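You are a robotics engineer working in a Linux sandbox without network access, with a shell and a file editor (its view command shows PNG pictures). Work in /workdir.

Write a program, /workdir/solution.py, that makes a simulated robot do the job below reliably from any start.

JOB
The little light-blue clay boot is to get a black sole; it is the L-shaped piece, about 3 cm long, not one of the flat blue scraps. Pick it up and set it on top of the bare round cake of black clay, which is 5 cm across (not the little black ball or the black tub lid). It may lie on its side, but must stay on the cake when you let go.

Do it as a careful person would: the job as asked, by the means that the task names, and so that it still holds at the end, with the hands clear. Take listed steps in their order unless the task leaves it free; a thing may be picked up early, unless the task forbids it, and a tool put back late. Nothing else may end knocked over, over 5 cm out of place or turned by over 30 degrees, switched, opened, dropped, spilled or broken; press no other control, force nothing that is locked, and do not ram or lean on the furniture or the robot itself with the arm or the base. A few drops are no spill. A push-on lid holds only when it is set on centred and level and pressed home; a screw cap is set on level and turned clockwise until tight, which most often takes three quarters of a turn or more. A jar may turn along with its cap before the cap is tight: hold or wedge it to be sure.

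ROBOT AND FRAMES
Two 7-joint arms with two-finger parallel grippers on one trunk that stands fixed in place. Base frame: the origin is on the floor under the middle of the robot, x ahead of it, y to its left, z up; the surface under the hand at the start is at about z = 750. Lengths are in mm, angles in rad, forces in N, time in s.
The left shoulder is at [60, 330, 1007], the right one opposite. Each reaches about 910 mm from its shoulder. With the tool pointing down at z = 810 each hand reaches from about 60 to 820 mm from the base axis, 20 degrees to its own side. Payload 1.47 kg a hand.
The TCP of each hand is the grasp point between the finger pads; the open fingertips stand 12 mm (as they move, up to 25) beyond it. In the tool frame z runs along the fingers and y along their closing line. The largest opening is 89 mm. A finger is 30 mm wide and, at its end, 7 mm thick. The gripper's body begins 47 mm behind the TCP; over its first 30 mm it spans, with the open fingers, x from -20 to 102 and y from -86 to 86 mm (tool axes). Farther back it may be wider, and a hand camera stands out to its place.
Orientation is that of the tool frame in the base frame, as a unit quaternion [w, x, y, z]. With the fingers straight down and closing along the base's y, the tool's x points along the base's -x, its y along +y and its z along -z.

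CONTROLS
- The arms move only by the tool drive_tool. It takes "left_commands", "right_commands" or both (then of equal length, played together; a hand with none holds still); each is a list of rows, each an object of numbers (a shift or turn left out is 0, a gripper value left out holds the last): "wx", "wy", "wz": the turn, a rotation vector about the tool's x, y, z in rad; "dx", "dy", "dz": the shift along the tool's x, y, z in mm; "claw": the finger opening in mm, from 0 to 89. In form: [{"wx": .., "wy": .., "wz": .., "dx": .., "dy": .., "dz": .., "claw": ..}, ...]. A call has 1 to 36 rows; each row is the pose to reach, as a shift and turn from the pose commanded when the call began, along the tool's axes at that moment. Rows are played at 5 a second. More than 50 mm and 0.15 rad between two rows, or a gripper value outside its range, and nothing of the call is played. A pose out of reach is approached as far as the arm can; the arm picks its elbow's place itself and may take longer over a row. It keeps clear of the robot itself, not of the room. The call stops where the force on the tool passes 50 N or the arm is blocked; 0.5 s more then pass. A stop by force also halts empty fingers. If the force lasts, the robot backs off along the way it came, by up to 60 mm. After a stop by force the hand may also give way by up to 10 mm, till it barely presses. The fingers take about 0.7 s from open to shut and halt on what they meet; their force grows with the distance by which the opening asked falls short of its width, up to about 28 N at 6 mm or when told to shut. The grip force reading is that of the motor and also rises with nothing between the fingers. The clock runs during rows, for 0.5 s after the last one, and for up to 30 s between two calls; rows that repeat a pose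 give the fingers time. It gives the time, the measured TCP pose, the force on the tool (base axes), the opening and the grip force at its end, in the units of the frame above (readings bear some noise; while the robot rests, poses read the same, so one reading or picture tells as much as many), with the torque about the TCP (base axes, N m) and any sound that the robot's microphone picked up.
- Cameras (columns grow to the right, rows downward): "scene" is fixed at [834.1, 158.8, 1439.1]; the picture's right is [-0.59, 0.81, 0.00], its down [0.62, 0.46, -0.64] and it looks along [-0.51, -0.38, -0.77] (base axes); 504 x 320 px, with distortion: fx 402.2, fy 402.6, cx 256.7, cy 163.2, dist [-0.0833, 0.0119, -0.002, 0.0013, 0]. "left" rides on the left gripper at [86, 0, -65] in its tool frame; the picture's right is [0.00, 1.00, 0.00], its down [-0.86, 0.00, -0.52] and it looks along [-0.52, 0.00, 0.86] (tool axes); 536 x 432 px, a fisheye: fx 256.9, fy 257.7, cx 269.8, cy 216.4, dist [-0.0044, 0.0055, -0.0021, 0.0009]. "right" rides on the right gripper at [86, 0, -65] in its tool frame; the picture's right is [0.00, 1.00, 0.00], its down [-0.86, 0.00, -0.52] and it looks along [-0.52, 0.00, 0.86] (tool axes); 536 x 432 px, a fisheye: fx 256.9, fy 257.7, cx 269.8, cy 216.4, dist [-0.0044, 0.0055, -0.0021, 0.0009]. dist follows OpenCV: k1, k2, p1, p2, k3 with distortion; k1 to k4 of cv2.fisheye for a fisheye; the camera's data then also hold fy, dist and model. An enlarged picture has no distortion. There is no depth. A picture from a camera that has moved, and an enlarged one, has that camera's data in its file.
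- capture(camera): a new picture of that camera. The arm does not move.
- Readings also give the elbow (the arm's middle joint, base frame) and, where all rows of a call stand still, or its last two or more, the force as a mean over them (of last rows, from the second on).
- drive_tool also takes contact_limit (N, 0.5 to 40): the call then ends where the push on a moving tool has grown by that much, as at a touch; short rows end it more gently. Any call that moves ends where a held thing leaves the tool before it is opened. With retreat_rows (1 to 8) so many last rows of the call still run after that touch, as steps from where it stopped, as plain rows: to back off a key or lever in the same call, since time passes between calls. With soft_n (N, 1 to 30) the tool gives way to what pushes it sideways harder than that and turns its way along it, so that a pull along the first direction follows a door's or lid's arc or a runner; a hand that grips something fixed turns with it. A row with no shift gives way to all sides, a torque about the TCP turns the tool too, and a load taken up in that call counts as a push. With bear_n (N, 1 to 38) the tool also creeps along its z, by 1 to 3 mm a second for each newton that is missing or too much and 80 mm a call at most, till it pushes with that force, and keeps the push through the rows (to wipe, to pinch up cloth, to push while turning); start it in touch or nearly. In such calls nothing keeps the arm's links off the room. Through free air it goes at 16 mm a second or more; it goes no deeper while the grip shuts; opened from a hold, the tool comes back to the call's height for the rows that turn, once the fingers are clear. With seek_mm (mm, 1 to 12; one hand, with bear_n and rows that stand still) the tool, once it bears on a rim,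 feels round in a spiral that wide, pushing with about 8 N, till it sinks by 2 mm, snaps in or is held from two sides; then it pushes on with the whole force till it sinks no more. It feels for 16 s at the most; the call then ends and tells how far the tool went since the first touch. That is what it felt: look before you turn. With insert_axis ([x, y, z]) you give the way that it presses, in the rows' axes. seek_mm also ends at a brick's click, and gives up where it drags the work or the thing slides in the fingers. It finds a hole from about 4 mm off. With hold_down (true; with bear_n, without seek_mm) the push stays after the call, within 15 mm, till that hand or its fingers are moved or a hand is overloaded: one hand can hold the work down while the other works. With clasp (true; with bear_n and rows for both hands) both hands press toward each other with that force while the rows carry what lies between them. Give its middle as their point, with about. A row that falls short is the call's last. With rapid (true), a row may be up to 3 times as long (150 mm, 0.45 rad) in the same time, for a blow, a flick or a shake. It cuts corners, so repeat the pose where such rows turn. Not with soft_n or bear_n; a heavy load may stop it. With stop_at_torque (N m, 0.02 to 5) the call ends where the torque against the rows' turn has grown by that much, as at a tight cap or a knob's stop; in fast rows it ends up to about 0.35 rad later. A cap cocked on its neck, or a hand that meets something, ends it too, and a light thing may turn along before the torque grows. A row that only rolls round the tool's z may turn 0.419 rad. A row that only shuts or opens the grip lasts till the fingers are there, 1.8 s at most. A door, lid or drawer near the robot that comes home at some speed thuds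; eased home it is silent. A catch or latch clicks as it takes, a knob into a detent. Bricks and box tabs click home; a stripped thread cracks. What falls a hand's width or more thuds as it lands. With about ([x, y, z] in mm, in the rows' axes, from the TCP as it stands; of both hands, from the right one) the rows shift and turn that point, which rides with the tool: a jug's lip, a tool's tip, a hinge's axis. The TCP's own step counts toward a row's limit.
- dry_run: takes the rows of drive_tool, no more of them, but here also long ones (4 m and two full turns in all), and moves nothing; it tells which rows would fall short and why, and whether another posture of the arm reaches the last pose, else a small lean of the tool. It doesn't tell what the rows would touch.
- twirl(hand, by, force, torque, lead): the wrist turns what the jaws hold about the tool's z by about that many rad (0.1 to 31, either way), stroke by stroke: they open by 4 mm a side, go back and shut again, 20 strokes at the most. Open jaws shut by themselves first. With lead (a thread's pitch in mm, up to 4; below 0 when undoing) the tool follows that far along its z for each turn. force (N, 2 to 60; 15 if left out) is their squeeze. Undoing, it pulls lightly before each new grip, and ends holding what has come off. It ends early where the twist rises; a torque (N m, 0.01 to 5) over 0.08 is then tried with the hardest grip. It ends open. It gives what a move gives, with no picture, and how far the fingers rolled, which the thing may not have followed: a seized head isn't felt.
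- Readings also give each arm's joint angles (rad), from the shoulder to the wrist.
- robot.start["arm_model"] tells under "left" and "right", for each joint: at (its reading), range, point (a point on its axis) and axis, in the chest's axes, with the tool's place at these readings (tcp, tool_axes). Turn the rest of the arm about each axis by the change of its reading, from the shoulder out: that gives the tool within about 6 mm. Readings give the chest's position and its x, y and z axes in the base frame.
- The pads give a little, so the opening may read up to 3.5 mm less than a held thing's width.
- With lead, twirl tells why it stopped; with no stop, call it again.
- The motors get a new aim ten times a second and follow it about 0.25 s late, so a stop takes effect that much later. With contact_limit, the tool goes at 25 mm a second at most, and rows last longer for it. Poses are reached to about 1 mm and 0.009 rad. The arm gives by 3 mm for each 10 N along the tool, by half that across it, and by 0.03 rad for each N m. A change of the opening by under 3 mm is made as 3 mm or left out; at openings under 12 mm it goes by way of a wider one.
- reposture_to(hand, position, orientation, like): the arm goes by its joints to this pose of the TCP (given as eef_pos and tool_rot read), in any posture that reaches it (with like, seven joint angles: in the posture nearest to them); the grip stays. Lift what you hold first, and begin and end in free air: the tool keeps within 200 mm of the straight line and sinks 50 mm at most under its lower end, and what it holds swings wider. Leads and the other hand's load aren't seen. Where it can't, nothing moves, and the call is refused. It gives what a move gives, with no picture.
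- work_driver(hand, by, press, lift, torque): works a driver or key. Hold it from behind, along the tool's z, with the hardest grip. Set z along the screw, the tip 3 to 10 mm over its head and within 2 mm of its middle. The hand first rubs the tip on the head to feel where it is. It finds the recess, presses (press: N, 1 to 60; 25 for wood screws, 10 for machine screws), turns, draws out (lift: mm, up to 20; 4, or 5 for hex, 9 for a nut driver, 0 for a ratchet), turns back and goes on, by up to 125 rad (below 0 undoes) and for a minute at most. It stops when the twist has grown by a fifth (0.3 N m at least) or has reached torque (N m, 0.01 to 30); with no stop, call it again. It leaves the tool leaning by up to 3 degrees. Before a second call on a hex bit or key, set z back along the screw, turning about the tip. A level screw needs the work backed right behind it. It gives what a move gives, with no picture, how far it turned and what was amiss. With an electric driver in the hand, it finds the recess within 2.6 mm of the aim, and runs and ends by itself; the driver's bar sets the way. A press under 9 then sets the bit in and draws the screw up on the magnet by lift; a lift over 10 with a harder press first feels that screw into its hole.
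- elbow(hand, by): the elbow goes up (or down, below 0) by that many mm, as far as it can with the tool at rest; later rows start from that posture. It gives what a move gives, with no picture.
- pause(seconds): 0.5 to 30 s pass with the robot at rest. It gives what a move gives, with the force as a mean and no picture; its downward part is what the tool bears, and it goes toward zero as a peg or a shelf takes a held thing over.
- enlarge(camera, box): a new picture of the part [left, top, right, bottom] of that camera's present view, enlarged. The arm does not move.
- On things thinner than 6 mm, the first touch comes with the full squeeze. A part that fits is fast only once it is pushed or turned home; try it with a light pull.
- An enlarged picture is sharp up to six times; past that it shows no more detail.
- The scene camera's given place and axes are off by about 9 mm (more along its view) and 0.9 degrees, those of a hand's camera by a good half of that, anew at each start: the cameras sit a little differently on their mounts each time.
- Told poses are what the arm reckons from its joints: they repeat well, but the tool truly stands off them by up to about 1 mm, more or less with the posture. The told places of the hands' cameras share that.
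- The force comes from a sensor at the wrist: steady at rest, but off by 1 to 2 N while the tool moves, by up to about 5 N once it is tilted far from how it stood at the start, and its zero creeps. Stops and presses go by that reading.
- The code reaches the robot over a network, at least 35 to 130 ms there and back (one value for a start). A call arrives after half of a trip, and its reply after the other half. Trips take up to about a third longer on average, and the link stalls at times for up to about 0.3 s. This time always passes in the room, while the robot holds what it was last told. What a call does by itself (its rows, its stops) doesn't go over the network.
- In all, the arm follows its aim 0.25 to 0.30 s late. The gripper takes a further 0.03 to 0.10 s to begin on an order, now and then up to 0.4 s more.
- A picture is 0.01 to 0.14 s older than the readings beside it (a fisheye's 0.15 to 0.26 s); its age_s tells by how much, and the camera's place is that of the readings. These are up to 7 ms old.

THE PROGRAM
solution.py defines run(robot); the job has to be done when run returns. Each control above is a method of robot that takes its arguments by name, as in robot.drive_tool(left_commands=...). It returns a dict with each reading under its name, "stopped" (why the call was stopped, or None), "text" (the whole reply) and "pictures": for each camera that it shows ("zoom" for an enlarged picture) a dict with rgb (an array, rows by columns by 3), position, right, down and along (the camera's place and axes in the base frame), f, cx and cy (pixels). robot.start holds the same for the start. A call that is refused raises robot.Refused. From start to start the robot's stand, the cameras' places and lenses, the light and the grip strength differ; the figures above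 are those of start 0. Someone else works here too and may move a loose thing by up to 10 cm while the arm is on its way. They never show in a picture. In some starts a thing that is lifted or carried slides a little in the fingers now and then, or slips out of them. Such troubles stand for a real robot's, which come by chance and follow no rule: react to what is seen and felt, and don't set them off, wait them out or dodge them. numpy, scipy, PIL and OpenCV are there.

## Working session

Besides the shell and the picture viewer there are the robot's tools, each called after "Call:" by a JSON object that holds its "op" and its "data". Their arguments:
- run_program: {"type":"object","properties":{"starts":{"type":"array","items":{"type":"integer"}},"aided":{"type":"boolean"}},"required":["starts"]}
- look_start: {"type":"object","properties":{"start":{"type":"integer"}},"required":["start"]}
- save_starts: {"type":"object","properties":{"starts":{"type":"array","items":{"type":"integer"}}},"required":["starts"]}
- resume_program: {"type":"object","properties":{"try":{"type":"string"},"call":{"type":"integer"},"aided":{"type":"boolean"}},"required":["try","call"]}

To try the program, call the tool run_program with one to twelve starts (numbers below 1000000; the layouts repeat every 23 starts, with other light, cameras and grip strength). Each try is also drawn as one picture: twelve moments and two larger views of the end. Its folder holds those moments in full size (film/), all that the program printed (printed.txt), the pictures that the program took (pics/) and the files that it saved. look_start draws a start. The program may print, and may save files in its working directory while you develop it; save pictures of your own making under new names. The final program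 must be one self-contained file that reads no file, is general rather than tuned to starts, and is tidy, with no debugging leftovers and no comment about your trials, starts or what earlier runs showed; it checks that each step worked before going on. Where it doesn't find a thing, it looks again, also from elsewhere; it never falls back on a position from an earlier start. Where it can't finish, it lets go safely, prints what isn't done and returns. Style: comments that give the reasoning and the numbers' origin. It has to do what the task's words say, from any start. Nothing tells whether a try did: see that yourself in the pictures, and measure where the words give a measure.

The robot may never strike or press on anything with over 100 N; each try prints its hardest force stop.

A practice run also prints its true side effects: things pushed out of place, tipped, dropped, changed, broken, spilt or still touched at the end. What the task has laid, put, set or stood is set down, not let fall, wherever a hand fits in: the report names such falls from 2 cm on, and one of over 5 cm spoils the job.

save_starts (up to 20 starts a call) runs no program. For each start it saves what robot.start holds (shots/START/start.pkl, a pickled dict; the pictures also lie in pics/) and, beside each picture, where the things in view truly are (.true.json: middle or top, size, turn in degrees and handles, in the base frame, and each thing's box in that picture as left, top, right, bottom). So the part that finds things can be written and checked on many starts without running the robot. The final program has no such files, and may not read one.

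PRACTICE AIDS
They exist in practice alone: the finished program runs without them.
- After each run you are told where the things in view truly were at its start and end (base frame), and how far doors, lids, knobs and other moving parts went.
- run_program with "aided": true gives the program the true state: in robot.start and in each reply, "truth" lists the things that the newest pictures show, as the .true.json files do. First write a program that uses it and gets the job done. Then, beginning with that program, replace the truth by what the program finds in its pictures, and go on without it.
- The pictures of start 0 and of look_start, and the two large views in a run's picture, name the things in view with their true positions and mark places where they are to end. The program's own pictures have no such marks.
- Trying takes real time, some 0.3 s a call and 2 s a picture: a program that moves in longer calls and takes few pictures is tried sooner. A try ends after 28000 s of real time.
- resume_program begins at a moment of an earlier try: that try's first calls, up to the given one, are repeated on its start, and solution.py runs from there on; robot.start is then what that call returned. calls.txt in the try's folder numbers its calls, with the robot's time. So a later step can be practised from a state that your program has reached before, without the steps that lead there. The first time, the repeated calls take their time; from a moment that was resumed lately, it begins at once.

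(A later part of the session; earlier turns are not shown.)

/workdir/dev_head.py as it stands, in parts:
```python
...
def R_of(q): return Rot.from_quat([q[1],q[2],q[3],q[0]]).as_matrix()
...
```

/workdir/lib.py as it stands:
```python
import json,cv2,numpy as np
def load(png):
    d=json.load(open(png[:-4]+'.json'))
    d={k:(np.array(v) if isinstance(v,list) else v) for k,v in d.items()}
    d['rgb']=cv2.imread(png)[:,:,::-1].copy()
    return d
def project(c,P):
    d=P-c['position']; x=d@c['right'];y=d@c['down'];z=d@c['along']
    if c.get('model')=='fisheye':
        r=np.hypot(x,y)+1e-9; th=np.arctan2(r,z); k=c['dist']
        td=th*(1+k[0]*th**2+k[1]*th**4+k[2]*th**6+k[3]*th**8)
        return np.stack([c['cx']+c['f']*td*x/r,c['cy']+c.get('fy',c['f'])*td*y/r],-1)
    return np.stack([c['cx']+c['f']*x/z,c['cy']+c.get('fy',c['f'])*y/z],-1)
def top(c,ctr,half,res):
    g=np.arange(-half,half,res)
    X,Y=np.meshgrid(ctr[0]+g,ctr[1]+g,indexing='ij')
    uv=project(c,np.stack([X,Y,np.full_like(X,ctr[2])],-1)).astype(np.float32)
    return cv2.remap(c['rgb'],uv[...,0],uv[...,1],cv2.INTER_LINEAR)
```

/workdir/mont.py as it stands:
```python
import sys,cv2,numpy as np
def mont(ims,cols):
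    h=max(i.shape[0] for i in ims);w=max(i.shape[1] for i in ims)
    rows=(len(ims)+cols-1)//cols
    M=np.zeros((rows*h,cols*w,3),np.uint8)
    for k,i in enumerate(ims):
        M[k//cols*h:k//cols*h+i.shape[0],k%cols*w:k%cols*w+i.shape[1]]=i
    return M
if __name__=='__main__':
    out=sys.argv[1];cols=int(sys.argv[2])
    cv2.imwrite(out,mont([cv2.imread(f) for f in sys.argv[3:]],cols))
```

View /workdir/v/a.png

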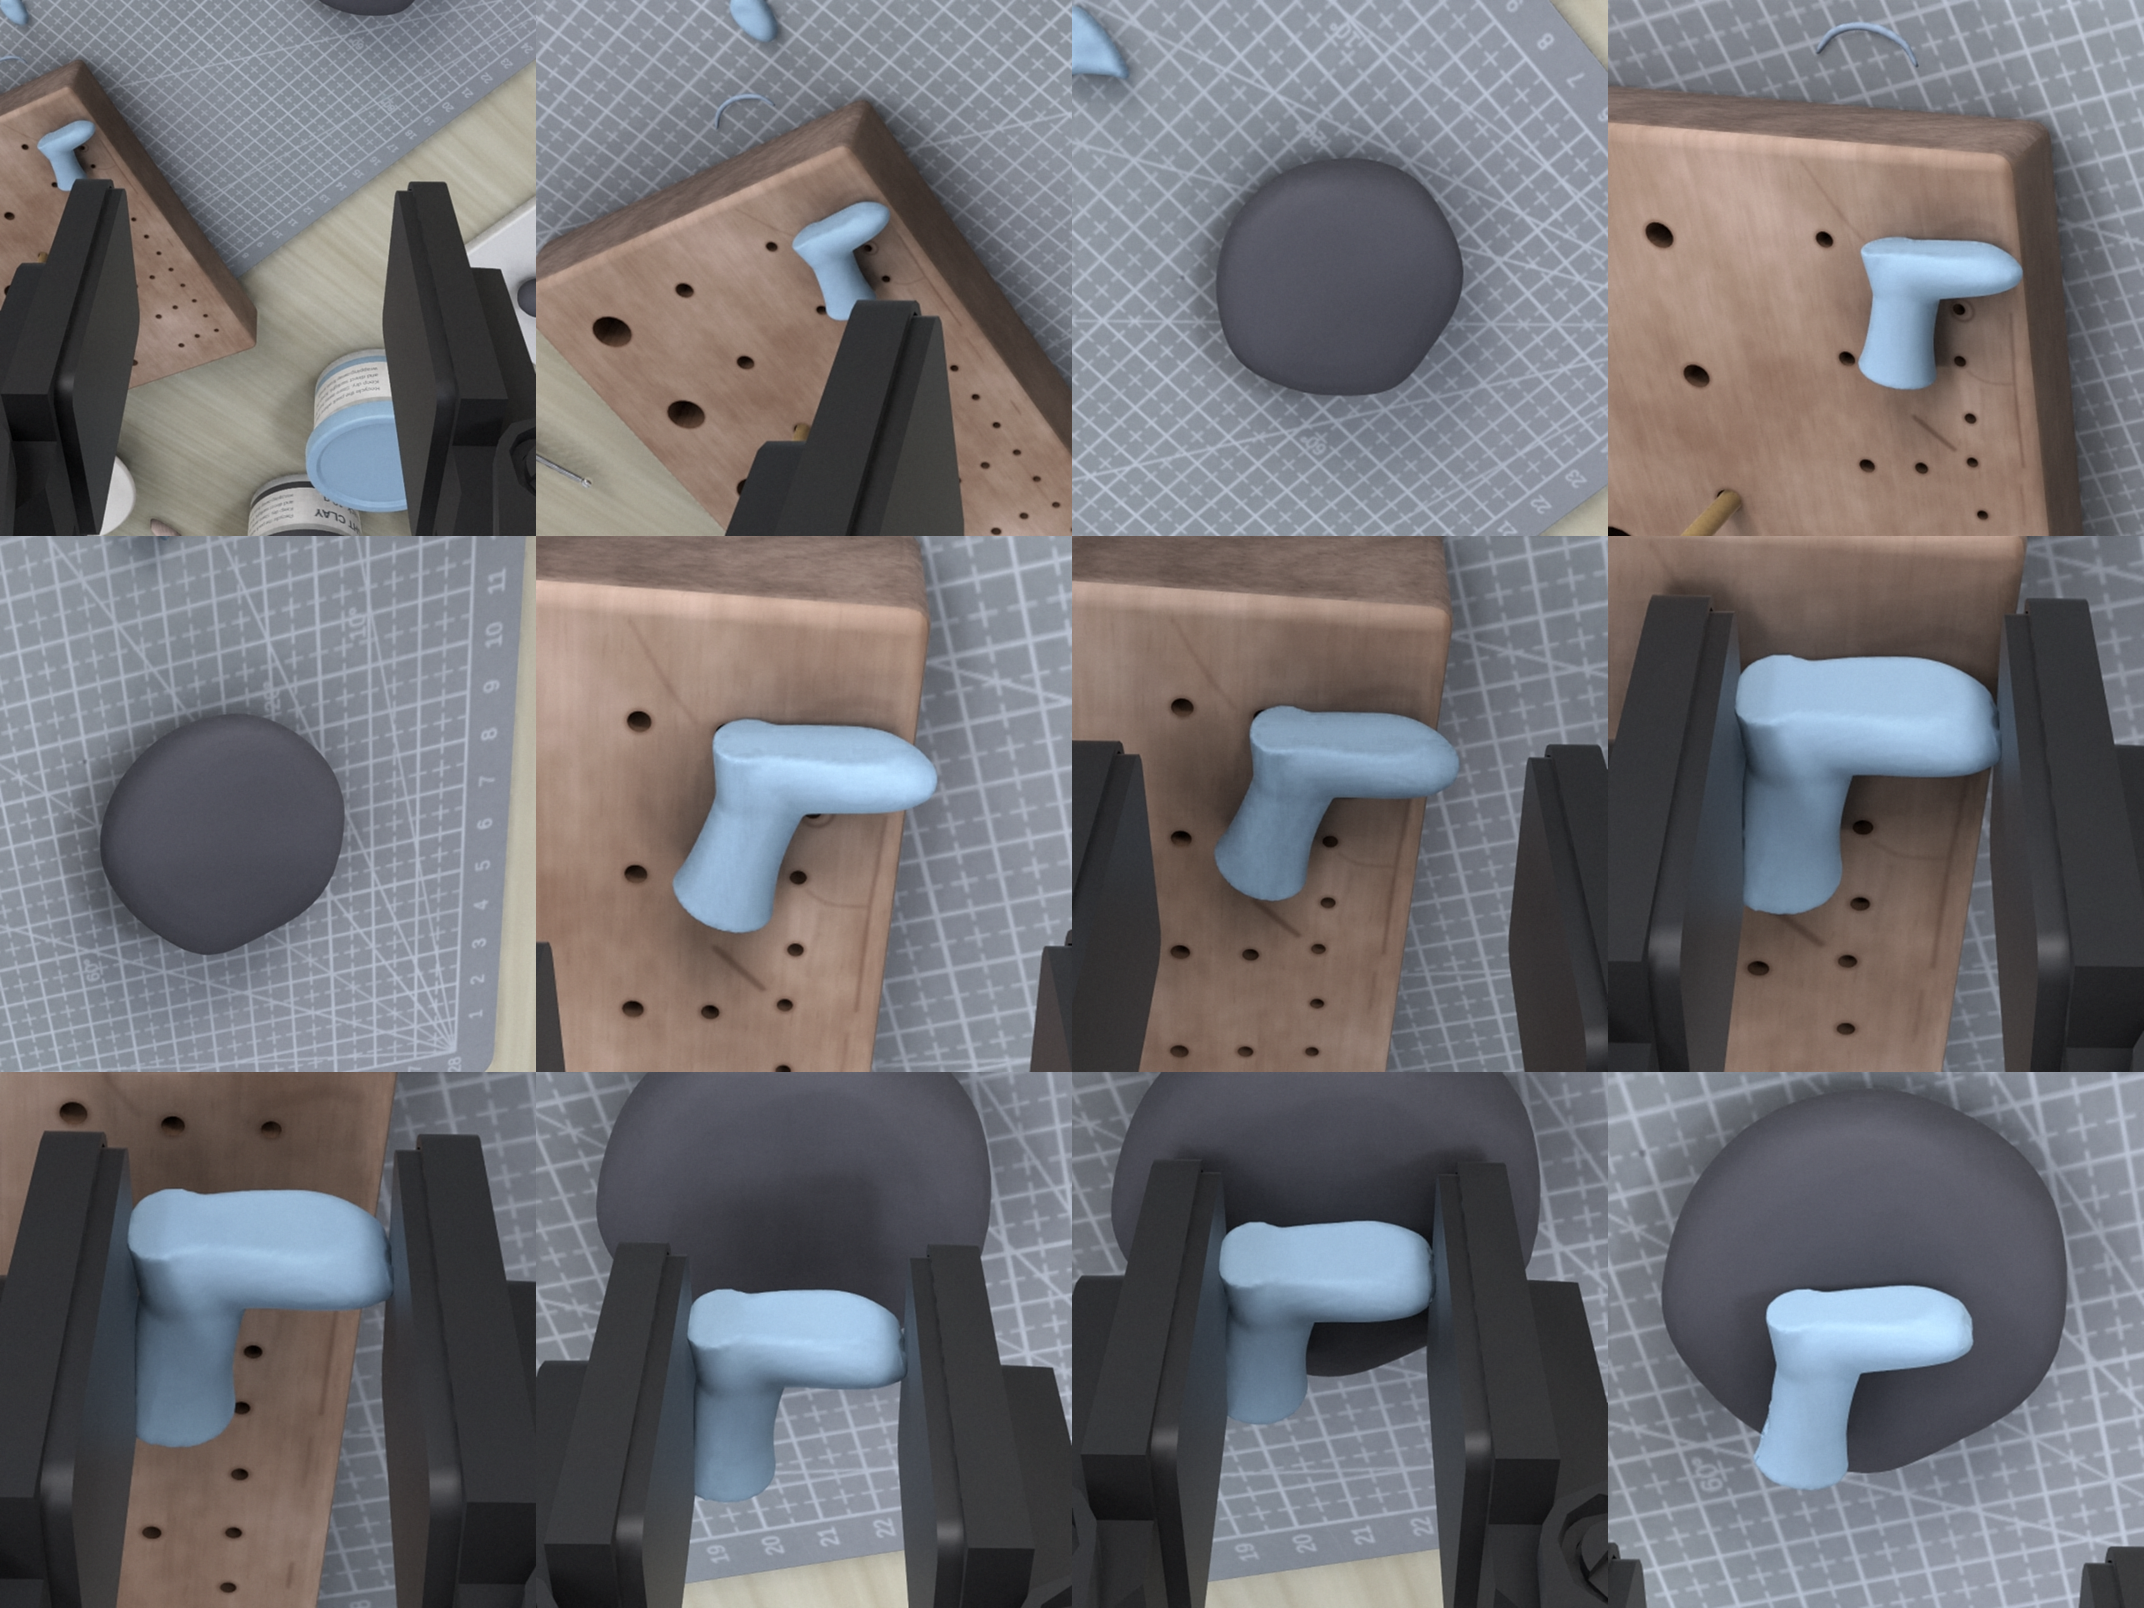

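View /workdir/v/b.png

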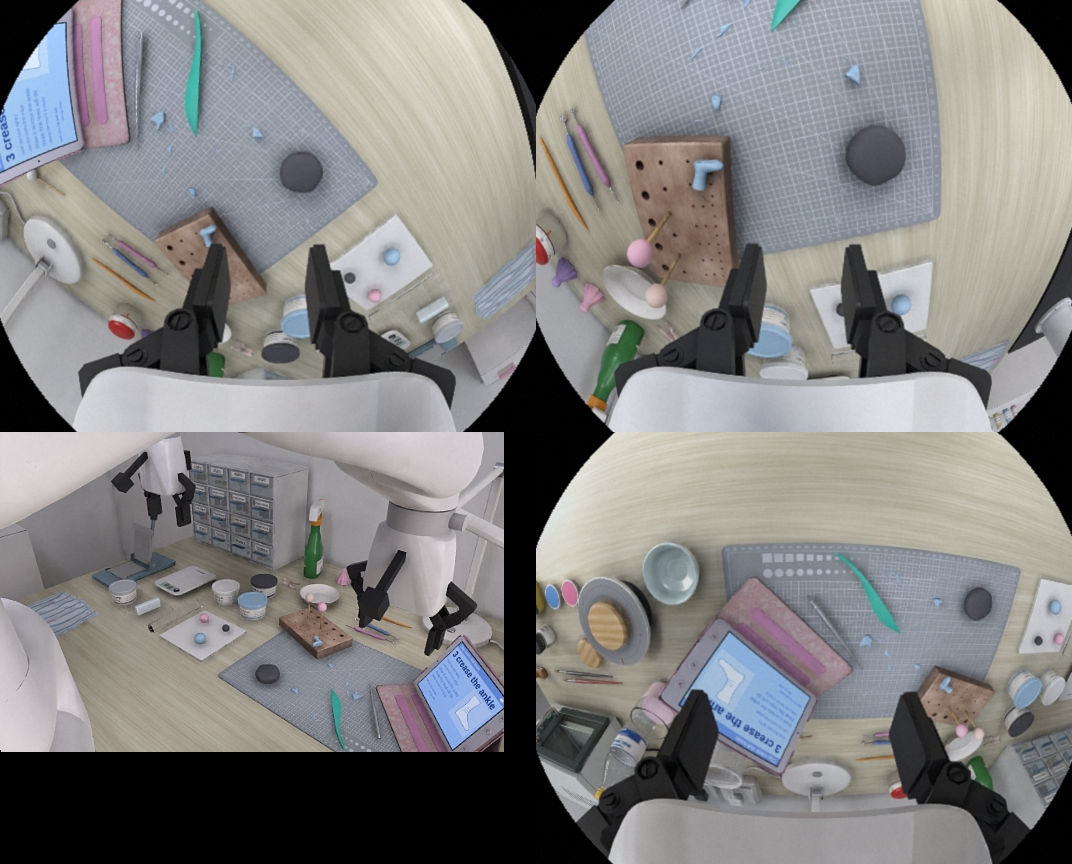

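```bash
cd /workdir && cat > t1.py <<'E'
import pickle,numpy as np,json,glob
from dev_head import R_of
rows=[]
for s in range(40):
    d=pickle.load(open(f'shots/{s}/start.pkl','rb'))
    c=d['pictures']['right'];R=R_of(d['right_tool_rot'])
    rows.append(np.r_[R.T@(np.array(c['position'])-d['right_eef_pos']),R.T@np.array(c['along']),c['f'],c['cx'],c['cy'],c['dist'],c['rgb'].shape[:2],d['right_joint angles'][6],d['right_eef_pos'],d['left_eef_pos']])
rows=np.array(rows); np.set_printoptions(suppress=True,linewidth=200,precision=3)
print(rows.min(0));print(rows.max(0))
print(d.keys()); print([ (j['range']) for j in d['arm_model']['right']['joints']] if 'joints' in d['arm_model']['right'] else d['arm_model']['right'])
T={}
for f in glob.glob('shots/0/pics/*.true.json')+glob.glob('shots/0/*.true.json'):
    j=json.load(open(f)); j=j if isinstance(j,list) else j.get('things',j)
    for t in j: T[t['name']]=t
for n,t in T.items(): print(n,t.get('centre'),t.get('size'),t.get('top_z'))
E
python3 t1.py
```

```text
[  83.3     -0.6    -66.      -0.519   -0.003    0.855  256.9    269.8    216.4     -0.004    0.005   -0.002    0.001  432.     536.      -2.806  308.5   -492.5    965.3    385.4    -19.1    964.7  ]
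[  87.2      0.828  -60.8     -0.515    0.002    0.857  256.9    269.8    216.4     -0.004    0.005   -0.002    0.001  432.     536.       2.944  509.6   -241.1   1075.     553.6    113.7   1074.7  ]
dict_keys(['stopped', 'text', 'clock', 'left_eef_pos', 'left_tool_rot', 'left_contact_force', 'left_wrist_torque', 'left_opening', 'left_gripper_force', 'left_joint angles', 'left_elbow', 'right_eef_pos', 'right_tool_rot', 'right_contact_force', 'right_wrist_torque', 'right_opening', 'right_gripper_force', 'right_joint angles', 'right_elbow', 'chest position', 'chest axes', 'pictures', 'arm_model'])
{'at': [-1.01788, -0.53372, 0.68015, 2.24781, 0.33545, 1.33692, 2.65168], 'range': [[-3.05433, 3.05433], [-2.02458, 2.05949], [-3.05433, 3.05433], [-0.05236, 3.15905], [-3.05433, 3.05433], [-1.65806, 3.10669], [-3.05433, 3.05433]], 'point': [[60.0, -330.0, 0.0], [60.0, -330.0, 0.0], [-18.3, -203.1, 252.2], [28.3, -215.7, 273.0], [349.2, -357.9, 265.1], [349.2, -357.9, 265.1], [416.4, -393.7, 168.2]], 'axis': [[0.0, 0.0, 1.0], [0.851, 0.5252, 0.0], [-0.2672, 0.433, 0.8609], [0.3772, 0.8691, -0.32], [0.8586, -0.4577, -0.231], [0.4705, 0.8824, 0.0003], [0.0009, -0.0002, -1.0]], 'slides': [False, False, False, False, False, False, False], 'tcp': [416.5, -393.7, 18.4], 'tool_axes': [[-1.0, 0.0, -0.0009], [0.0, 1.0, -0.0002], [0.0009, -0.0002, -1.0]]}
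smooth clay boot [663.0, -139.0, 783.0] None 789.0
black clay lump [530.0, -110.0, 764.0] None 775.0
blue clay ball [515.0, 85.0, 769.0] None 781.0
white work tile [545.0, 110.0, 753.0] [150.0, 150.0, 7.0] None
pink clay ball [580.0, 145.0, 768.0] None 779.0
black clay ball [588.0, 75.0, 765.0] None 773.0
green modelling tool [533.0, -278.0, 756.0] [150.0, 18.0, 6.0] None
clear clay roller [545.0, 213.0, 762.0] [25.0, 160.0, 25.0] None
steel detail rod [594.0, -320.0, 756.0] [148.0, 7.0, 7.0] None
lamp head [702.0, -340.0, 1115.0] None None
tablet next key [607.0, -518.0, 852.0] None None
tablet back key [595.0, -506.0, 827.0] None None
big clay offcut [602.0, -277.0, 755.0] None 757.0
pointed clay offcut [535.0, -179.0, 755.0] None 758.0
tablet power key [577.0, -487.0, 787.0] None None
white tablet [658.0, -444.0, 818.0] [200.0, 135.0, 7.0] None
```

```bash
cd /workdir && cat > per.py <<'E'
import cv2
import numpy as np
from scipy.ndimage import map_coordinates
from scipy.optimize import minimize
from scipy.spatial.transform import Rotation


def tip_reach(opening):
    return float(np.interp(opening, [12, 24, 34, 44, 70, 89], [25.9, 25.8, 24.4, 23.8, 20.4, 12]))


class View:
    def __init__(self, picture, tcp, tool, opening, mount_error=np.zeros(3)):
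        self.rgb = picture["rgb"]
        self.tcp, self.tool, self.opening = tcp, tool, opening
        self.origin = np.array(picture["position"]) + tool @ mount_error
        self.axes = np.array([picture[k] for k in ("right", "down", "along")], float)
        self.focal = np.array([picture["f"], picture.get("fy", picture["f"])])
        self.centre = np.array([picture["cx"], picture["cy"]])
        self.fisheye = picture.get("model") == "fisheye"
        self.clear = np.ones(self.rgb.shape[:2], np.uint8)
        for side in (-1, 1):
            self.hide(self.finger(side))

    def finger(self, side):
        gap, tip = self.opening / 2, tip_reach(self.opening)
        corners = [[x, side * (gap + y), tip - back]
                   for back, half, thick in ((-0.5, 16, 8.5), (25, 18, 20), (65, 22, 50))
                   for x in (-half, half) for y in (-0.5, thick)]
        return self.tcp + np.array(corners) @ self.tool.T

    def hide(self, points):
        cv2.fillConvexPoly(self.clear, cv2.convexHull(self.project(points).astype(np.int32)), 0)

    def project(self, points):
        q = (points - self.origin) @ self.axes.T
        if self.fisheye:
            r = np.maximum(np.linalg.norm(q[..., :2], axis=-1, keepdims=True), 1e-9)
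            return self.centre + self.focal * q[..., :2] * np.arctan2(r, q[..., 2:]) / r
        return self.centre + self.focal * q[..., :2] / q[..., 2:]

    def ray(self, pixel):
        q = (np.asarray(pixel) - self.centre) / self.focal
        r = max(np.linalg.norm(q), 1e-9)
        angle = r if self.fisheye else np.arctan(r)
        return np.r_[q / r * np.sin(angle), np.cos(angle)] @ self.axes

    def at_height(self, pixel, z):
        ray = self.ray(pixel)
        return self.origin + ray * (z - self.origin[2]) / min(ray[2], -1e-3)

    def pixel_area(self, pixel, z):
        """mm^2 across the line of sight that a pixel covers at height z."""
        here = self.ray(pixel)
        steps = [self.ray(np.add(pixel, d)) - here for d in np.eye(2)]
        return np.linalg.norm(np.cross(*steps)) * np.sum((self.at_height(pixel, z) - self.origin) ** 2)


def mount_error(view):
    grey = np.log(cv2.GaussianBlur(view.rgb.astype(np.float32).mean(2), (0, 0), 1.0) + 8)
    gap, tip = view.opening / 2, tip_reach(view.opening)
    edges = []
    for s in (-1, 1):
        edges += [[15, s * (gap + t), tip, 0, 0, 1.6] for t in np.linspace(2.5, 6.3, 8)]
        edges += [[15, s * (gap + 7), tip - t, 0, s, 0] for t in np.linspace(1, 9, 5)]
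        edges += [[t, s * gap, tip - 1, 0, -s, 0] for t in np.linspace(-8, 12, 5)]
    points, outward = np.hsplit(np.array(edges), 2)

    def brightness(tool_points):
        pixels = view.project(view.tcp + tool_points @ view.tool.T)
        return map_coordinates(grey, [pixels[..., 1], pixels[..., 0]], order=1, mode="nearest")

    best = np.zeros(3)
    for step, count, width in ((1.0, 13, 0.8), (0.3, 5, 0.3), (0.1, 5, 0.2)):
        line = np.arange(-count, count + 1) * step
        errors = best + np.stack(np.meshgrid(line, line, line), -1).reshape(-1, 3)
        moved = points - errors[:, None]
        contrast = brightness(moved + width * outward) - brightness(moved - width * outward)
        scores = np.tanh(contrast / 0.5).mean(1)
        best = errors[scores.argmax()]
    return best, scores.max()


def blueness(rgb):
    return np.log((rgb[..., 2] + 8) / (rgb[..., 0] + 8))


def darkness(rgb):
    return -np.log(rgb.mean(2) + 8)


def blobs(view, feature, margin, areas, z):
    """Patches that stand out from all round them by `margin`, of a size within `areas` (mm^2)."""
    values = feature(cv2.GaussianBlur(view.rgb.astype(np.float32), (0, 0), 0.7 if view.fisheye else 1.5))
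    levels = np.arange(values[view.clear > 0].max(), np.percentile(values, 5) - margin, -margin / 2)
    layers = [cv2.connectedComponentsWithStats((values > level) * view.clear) for level in levels]
    found = []
    for inner, middle, outer in zip(layers, layers[1:], layers[2:]):
        for i in np.flatnonzero(inner[2][1:, 4] >= 40) + 1:
            left, top, width, _, area = inner[2][i]
            seed = top, left + np.argmax(inner[1][top, left:left + width] == i)
            growth = outer[2][outer[1][seed], 4] / area
            j = middle[1][seed]
            if growth < 1.5 and areas[0] < middle[2][j, 4] * view.pixel_area(middle[3][j], z) < areas[1]:
                found.append((growth, middle[1] == j, middle[3][j]))
    kept = []
    for growth, mask, centre in sorted(found, key=lambda f: f[0]):
        if not any((mask & other[0]).any() for other in kept):
            kept.append((mask, centre, growth))
    return kept
E
cat > data.py <<'E'
from per import *
from lib import load
from dev_head import R_of
from mont import mont
import glob,re,pickle,ast
STARTS=[2,3,6,8,9,11,14,15]
def tool_of(pic,start):
    # dev only: recover tool pose from the picture's given camera pose
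    d=pickle.load(open(f'shots/{start}/start.pkl','rb')); c=d['pictures']['right'];R=R_of(d['right_tool_rot'])
    off=R.T@(np.array(c['position'])-d['right_eef_pos']); A=np.array([c[k] for k in('right','down','along')])@R
    B=np.array([pic[k] for k in('right','down','along')])
    U,_,V=np.linalg.svd(B.T@A); T=U@V
    return pic['position']-T@off,T
def view(f,start,o=40,err=np.zeros(3)):
    p=load(f); tcp,T=tool_of(p,start); return View(p,tcp,T,o,err)
def zooms(s): return sorted(glob.glob(f'runs/008_start{s}/pics/*_zoom.png'))
def truths(s):
    return [{t['name']:np.array(t['centre']) for t in ast.literal_eval(l.split('TRUTH')[1].strip())} for l in open(f'runs/008_start{s}/log.txt') if 'TRUTH' in l]
def overlay(v,masks,col=(0,0,255)):
    im=v.rgb[:,:,::-1].copy()
    cv2.drawContours(im,cv2.findContours(v.clear,cv2.RETR_LIST,cv2.CHAIN_APPROX_NONE)[0],-1,(0,255,255),1)
    for m in masks: cv2.drawContours(im,cv2.findContours(m.astype(np.uint8),cv2.RETR_LIST,cv2.CHAIN_APPROX_NONE)[0],-1,col,1)
    return im
E
cat > t2.py <<'E'
from data import *
import time
ims=[];E={}
for s in STARTS:
    Z=zooms(s); e,sc=mount_error(view(Z[0],s)); E[s]=e
    out=[]
    for f in (f'runs/008_start{s}/pics/005_right.png',Z[3],Z[6],Z[9]):
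        v=view(f,s,23 if f==Z[9] else 40,e); t=time.time()
        b=blobs(v,blueness,0.07,(150,800),775); c=blobs(v,darkness,0.16,(500,3200),765)
        out.append((len(b),len(c),round(time.time()-t,2)))
        im=overlay(v,[m[0] for m in b])
        for m in c: cv2.drawContours(im,cv2.findContours(m[0].astype(np.uint8),cv2.RETR_LIST,cv2.CHAIN_APPROX_NONE)[0],-1,(0,255,0),1)
        ims.append(im[:432])
    print(s,e.round(1),round(sc,2),out)
pickle.dump(E,open('v/E.pkl','wb'))
cv2.imwrite('v/a.png',mont(ims[8:24],4))
E
python3 t2.py
```

```text
2 [ 1.2  0.8 -5.6] 0.63 [(8, 3, 0.07), (1, 1, 0.06), (1, 1, 0.05), (1, 1, 0.03)]
3 [-2.4  0.6 -6.1] 0.57 [(8, 4, 0.06), (1, 1, 0.05), (1, 1, 0.05), (0, 1, 0.03)]
6 [-1.5  0.2  3.4] 0.69 [(7, 3, 0.06), (1, 1, 0.05), (1, 1, 0.05), (1, 1, 0.03)]
8 [-0.1 -5.4 -3.3] 0.74 [(7, 3, 0.06), (1, 1, 0.05), (1, 1, 0.04), (0, 1, 0.02)]
9 [-0.1 -1.4  7. ] 0.79 [(7, 2, 0.05), (1, 1, 0.05), (1, 1, 0.05), (1, 1, 0.03)]
11 [-2.7  5.6  3.1] 0.77 [(5, 4, 0.05), (1, 1, 0.05), (1, 1, 0.04), (1, 1, 0.03)]
14 [ 0.5 -5.7 -3.1] 0.51 [(5, 4, 0.05), (1, 1, 0.05), (1, 1, 0.04), (1, 1, 0.03)]
15 [ 10.    1.2 -12.8] 0.74 [(7, 3, 0.05), (1, 0, 0.04), (1, 1, 0.04), (1, 1, 0.03)]
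```

View /workdir/v/a.png

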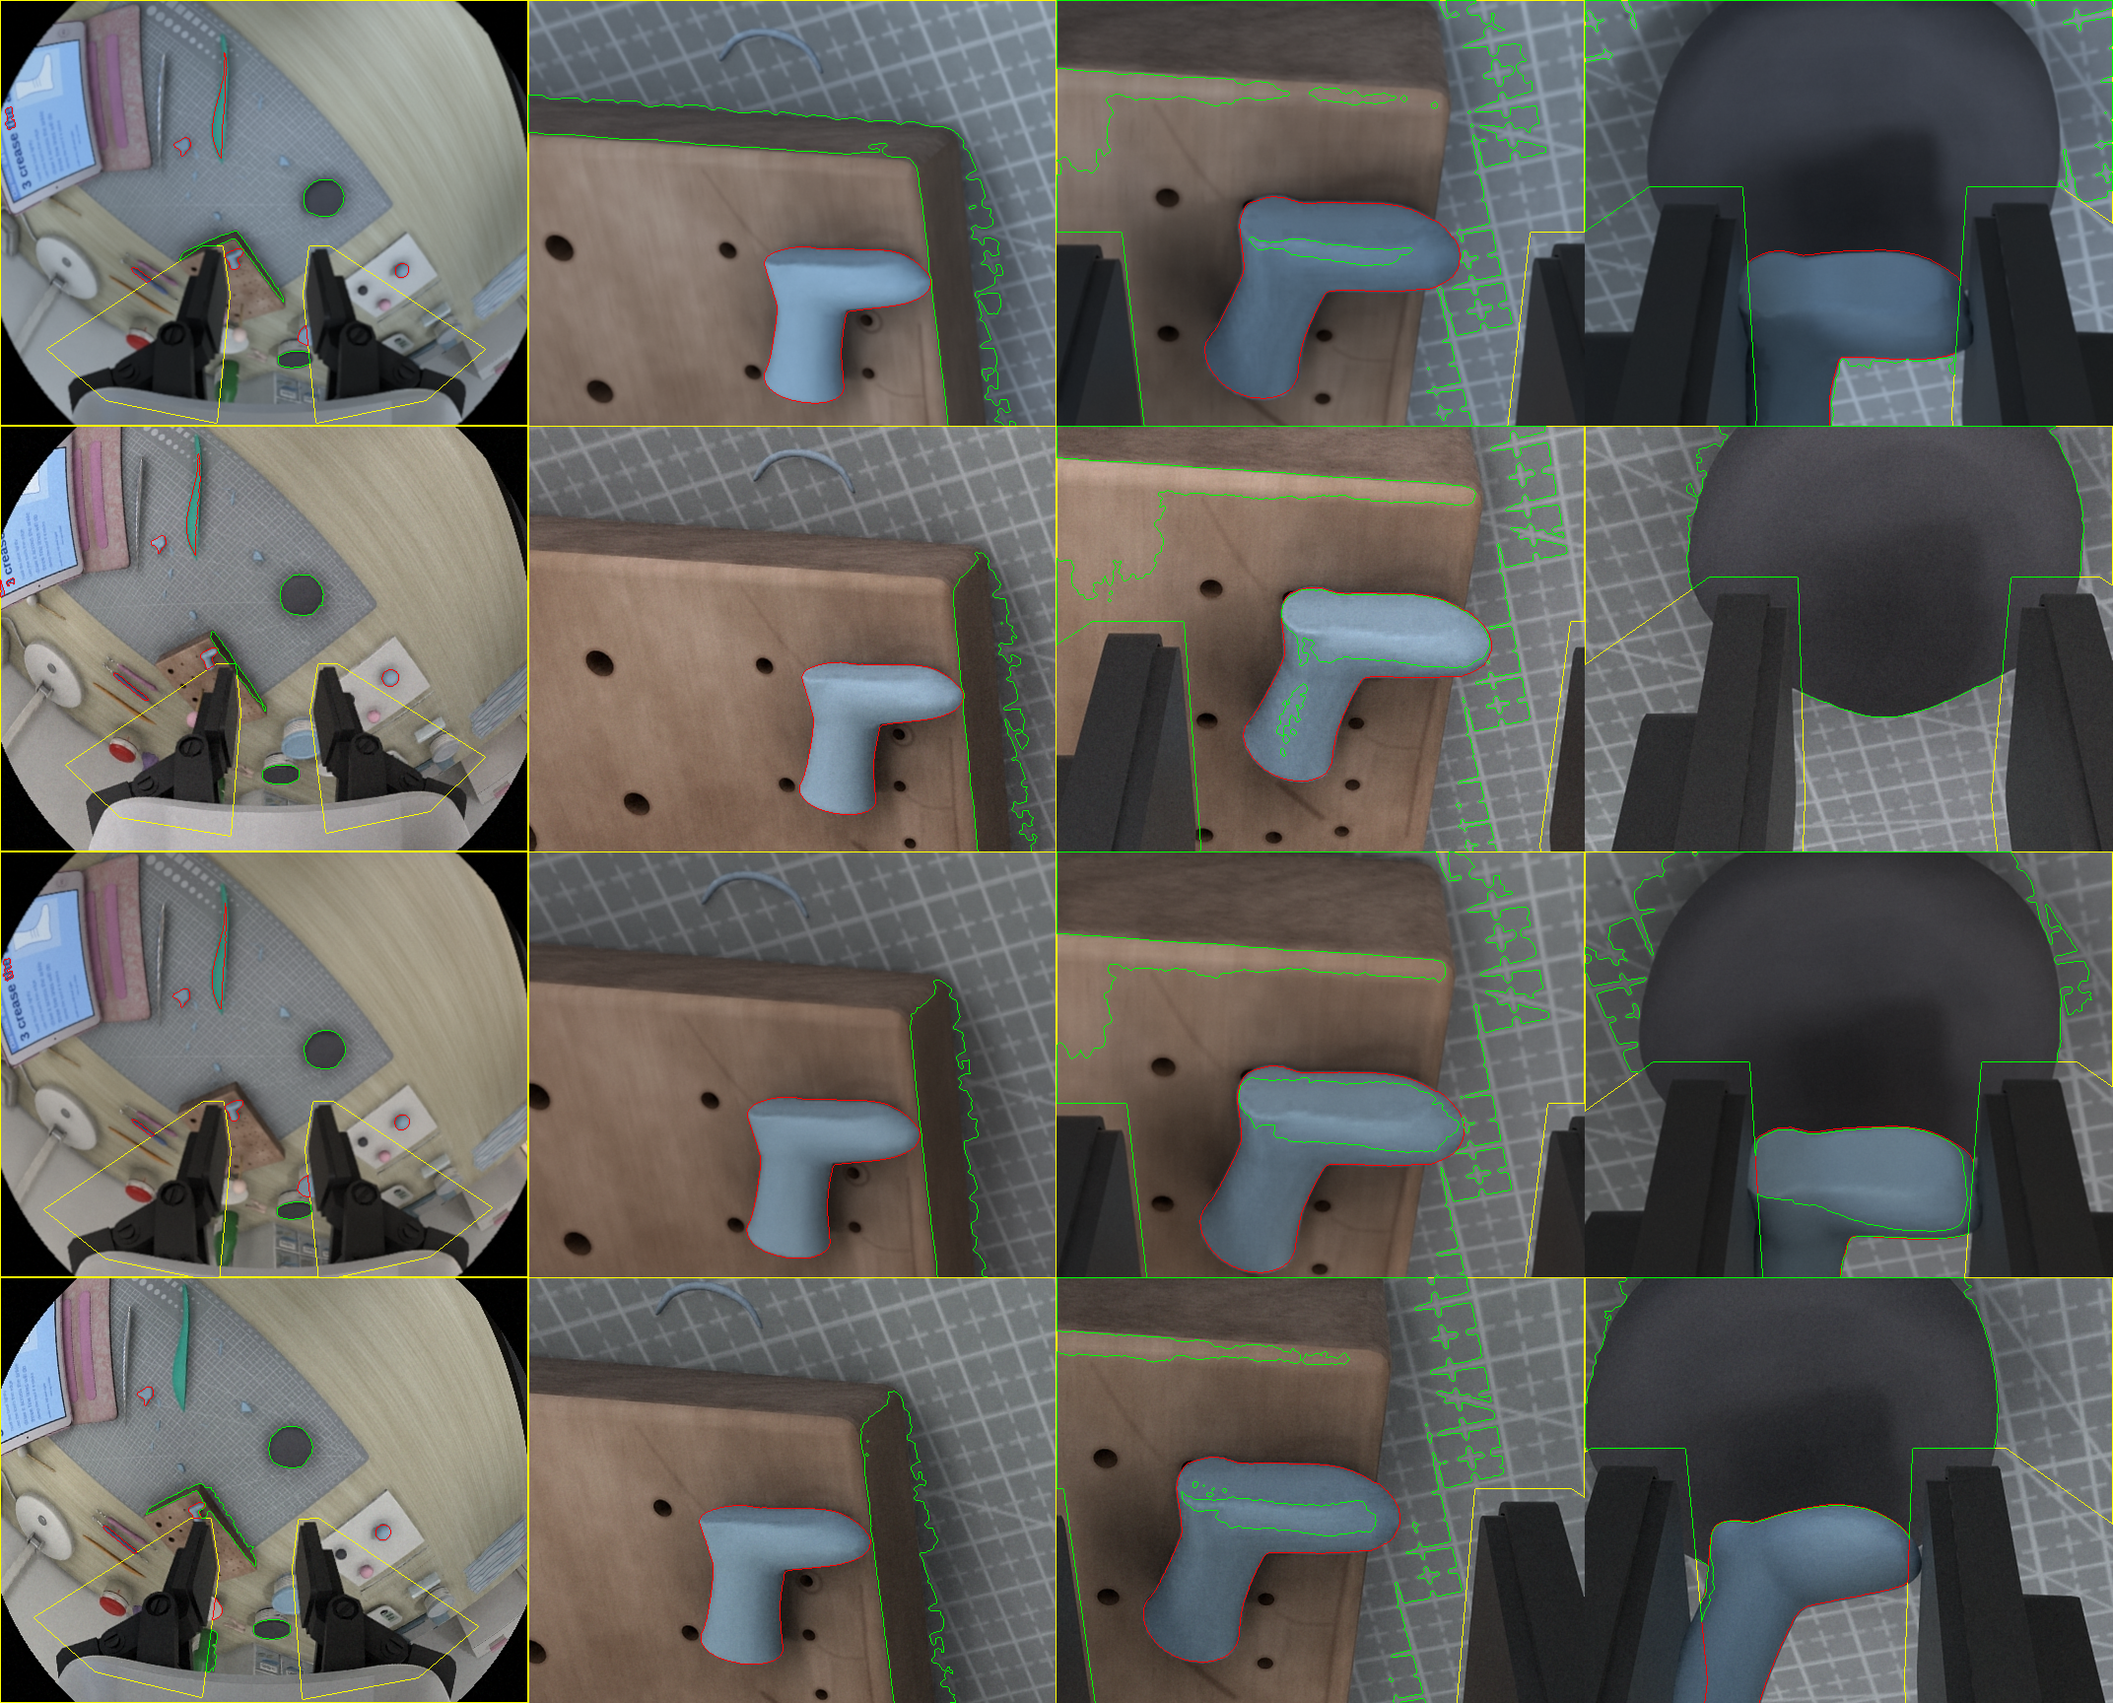

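```bash
cd /workdir && python3 - <<'E'
s=open('per.py').read()
s=s.replace('''    for step, count, width in ((1.0, 13, 0.8), (0.3, 5, 0.3), (0.1, 5, 0.2)):
        line = np.arange(-count, count + 1) * step
        errors = best + np.stack(np.meshgrid(line, line, line), -1).reshape(-1, 3)
''','''    for step, count, width in ((1.0, 13, 0.8), (0.3, 5, 0.3), (0.1, 5, 0.2)):
        line = np.arange(-count, count + 1) * step
        errors = best + np.stack(np.meshgrid(line, line, 2 * line), -1).reshape(-1, 3) @ view.axes @ view.tool
''')
s+='''

def slices(table):
    """Rings of points from rows of (z, centre x, half length, half width)."""
    angle = np.linspace(0, 2 * np.pi, 20, endpoint=False)
    return np.array([np.c_[x + a * np.cos(angle), b * np.sin(angle), np.full(len(angle), z)]
                     for z, x, a, b in table])


class Patch:
    """A blob and the view it was seen in, at a size that is quick to compare."""
    def __init__(self, view, mask):
        self.view = view
        self.scale = min(1.0, np.sqrt(4000 / mask.sum()))
        shrink = lambda image: cv2.resize(image.astype(np.float32), None, fx=self.scale, fy=self.scale, interpolation=cv2.INTER_AREA)
        self.mask, self.clear = shrink(mask), shrink(view.clear)
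        self.centre = np.argwhere(mask).mean(0)[::-1]

    def draw(self, rings):
        pixels = ((self.view.project(rings) + 0.5) * self.scale - 0.5) * 16
        pixels = np.clip(pixels, -1e5, 1e5).astype(np.int32)
        image = np.zeros(self.mask.shape, np.uint8)
        for k in range(len(rings) - 1):
            cv2.fillConvexPoly(image, cv2.convexHull(pixels[k:k + 2].reshape(-1, 2)), 1, shift=4)
        return image

    def overlap(self, rings):
        drawn = self.draw(rings)
        common = float((drawn * self.mask).sum())
        return common / ((drawn * self.clear).sum() + self.mask.sum() - common)
'''
open('per.py','w').write(s)
E
cat > t3.py <<'E'
from data import *
import time
E={};P={}
def tri(ps):
    A=np.zeros((3,3));b=np.zeros(3)
    for p in ps:
        r=p.view.ray(p.centre);M=np.eye(3)-np.outer(r,r);A+=M;b+=M@p.view.origin
    return np.linalg.solve(A,b)
for s in STARTS:
    Z=zooms(s); e,sc=mount_error(view(Z[0],s)); E[s]=e
    ps=[]
    for k in (3,5,6):
        v=view(Z[k],s,40,e); ps.append(Patch(v,blobs(v,blueness,0.07,(150,800),775)[0][0]))
    P[s]=ps
    cs=[]
    for k in (2,4):
        v=view(Z[k],s,40,e); cs.append(Patch(v,blobs(v,darkness,0.16,(1200,3200),765)[0][0]))
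    T=truths(s)[2]
    print(s,e.round(1),round(sc,2),(tri(ps)-T['smooth clay boot']).round(1),(tri(cs)-T['black clay lump']).round(1))
    P[s,'c']=cs
pickle.dump(E,open('v/E.pkl','wb'));pickle.dump(P,open('v/P.pkl','wb'))
E
python3 t3.py
```

```text
2 [ 1.2  0.8 -5.6] 0.64 [ 1.7  2.8 -1.6] [-1.1  2.3 -8.1]
3 [-2.4  0.6 -6.1] 0.57 [ 2.9  1.9 -0.6] [ 1.6 -0.5 -8.5]
6 [-1.4  0.2  3.3] 0.69 [ 1.3  4.3 -2.3] [ 0.3  1.6 -6.4]
8 [-0.1 -5.4 -3.3] 0.74 [ 2.1  3.  -2.8] [-0.1  0.5 -6.6]
9 [-0.1 -1.4  6.9] 0.79 [ 2.7  1.4 -1.2] [  1.    0.8 -11.3]
11 [-2.8  5.6  3.2] 0.77 [ 2.7  0.8 -0.5] [ 2.3 -2.5 -1.7]
14 [ 0.5 -5.7 -3.2] 0.51 [ 3.1  2.3 -1.3] [ 2.1  1.3 -6.8]
15 [ 10.1   1.2 -12.9] 0.74 [2.1 0.9 0.8] [ 0.6 -0.4 -6.1]
```

```bash
cd /workdir && cat > t4.py <<'E'
from data import *
E=pickle.load(open('v/E.pkl','rb'))
ims=[]
for s in STARTS:
    Z=zooms(s);T=truths(s)[2]
    for f in (f'runs/008_start{s}/pics/005_right.png',f'runs/008_start{s}/pics/010_right.png',Z[4],Z[9]):
        v=view(f,s,40,E[s])
        I=v.rgb
        if v.fisheye:
            u,w=v.project(T['black clay lump']).astype(int); I=I[w-50:w+50,u-50:u+50]
        else:
            k=257/v.focal[0]; I=cv2.resize(I,None,fx=k,fy=k,interpolation=cv2.INTER_AREA)
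        d=darkness(I.astype(np.float32)); d=d-np.percentile(d,20)
        ims.append(cv2.resize(cv2.applyColorMap(np.clip((d+.1)/1.3*255,0,255).astype(np.uint8),cv2.COLORMAP_TURBO),(200,200)))
cv2.imwrite('v/a.png',mont(ims,8))
E
python3 t4.py
```

```text
(no output)
```

View /workdir/v/a.png

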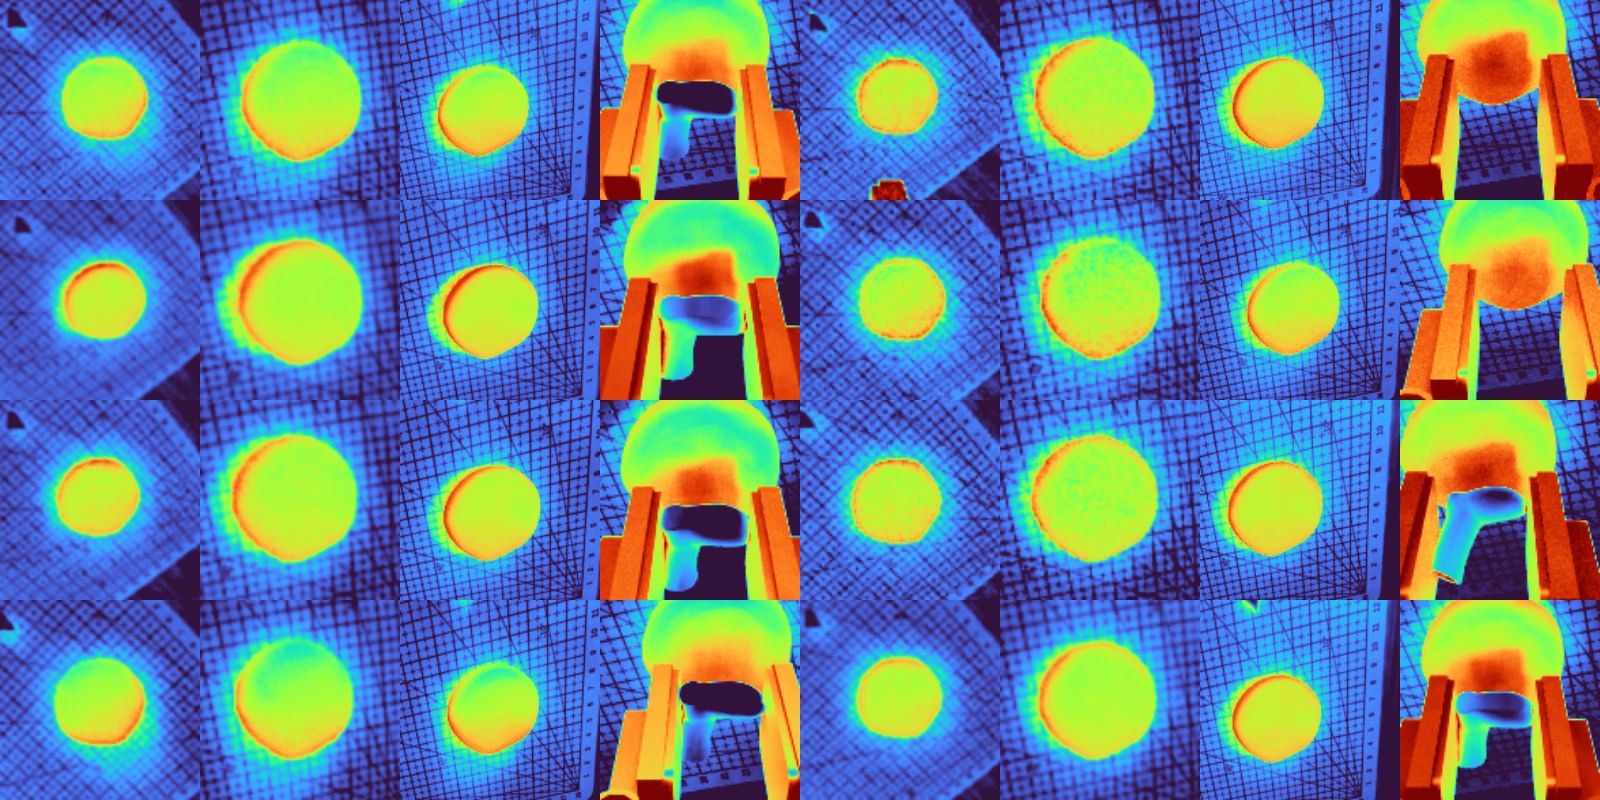

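```bash
cd /workdir && python3 - <<'E'
s=open('per.py').read()
s=s.replace('''def blobs(view, feature, margin, areas, z):''','''def blobs(view, feature, margin, areas, z, finest=0):''')
s=s.replace('''    levels = np.arange(values[''','''    if finest:
        width = finest / np.sqrt(view.pixel_area(np.array(values.shape[::-1]) / 2, z))
        values = cv2.morphologyEx(values, cv2.MORPH_OPEN, cv2.getStructuringElement(cv2.MORPH_ELLIPSE, (int(width) | 1,) * 2))
    levels = np.arange(values[''')
open('per.py','w').write(s)
E
cat > t4.py <<'E'
from data import *
import time
E=pickle.load(open('v/E.pkl','rb'));P=pickle.load(open('v/P.pkl','rb'))
def tri(ps):
    A=np.zeros((3,3));b=np.zeros(3)
    for p in ps:
        r=p.view.ray(p.centre);M=np.eye(3)-np.outer(r,r);A+=M;b+=M@p.view.origin
    return np.linalg.solve(A,b)
ims=[]
for s in STARTS:
    Z=zooms(s);T=truths(s)[2];cs=[];t=time.time()
    for k in (2,4,9,11):
        v=view(Z[k],s,{9:23,11:36}.get(k,40),E[s])
        b=blobs(v,darkness,0.16,(600,3200),765,7)
        ims.append(cv2.resize(overlay(v,[m[0] for m in b]),(240,240),interpolation=cv2.INTER_AREA))
        if k<9: cs.append(Patch(v,b[0][0]))
    P[s,'c']=cs
    print(s,(tri(cs)-T['black clay lump']).round(1),time.time()-t)
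pickle.dump(P,open('v/P.pkl','wb'))
cv2.imwrite('v/a.png',mont(ims,8))
E
python3 t4.py
```

```text
2 [-1.   2.5 -8.7] 0.2900073528289795
3 [ 1.1 -0.8 -7.1] 0.3036646842956543
6 [-0.   2.5 -7.5] 0.3132138252258301
8 [-0.4  0.9 -7.2] 0.2909586429595947
9 [ 0.1 -0.2 -8.3] 0.31709790229797363
11 [ 2.  -2.2 -2.2] 0.3149724006652832
14 [ 1.9  0.5 -6.4] 0.29593420028686523
15 [ 0.5 -0.5 -5.9] 0.28839874267578125
```

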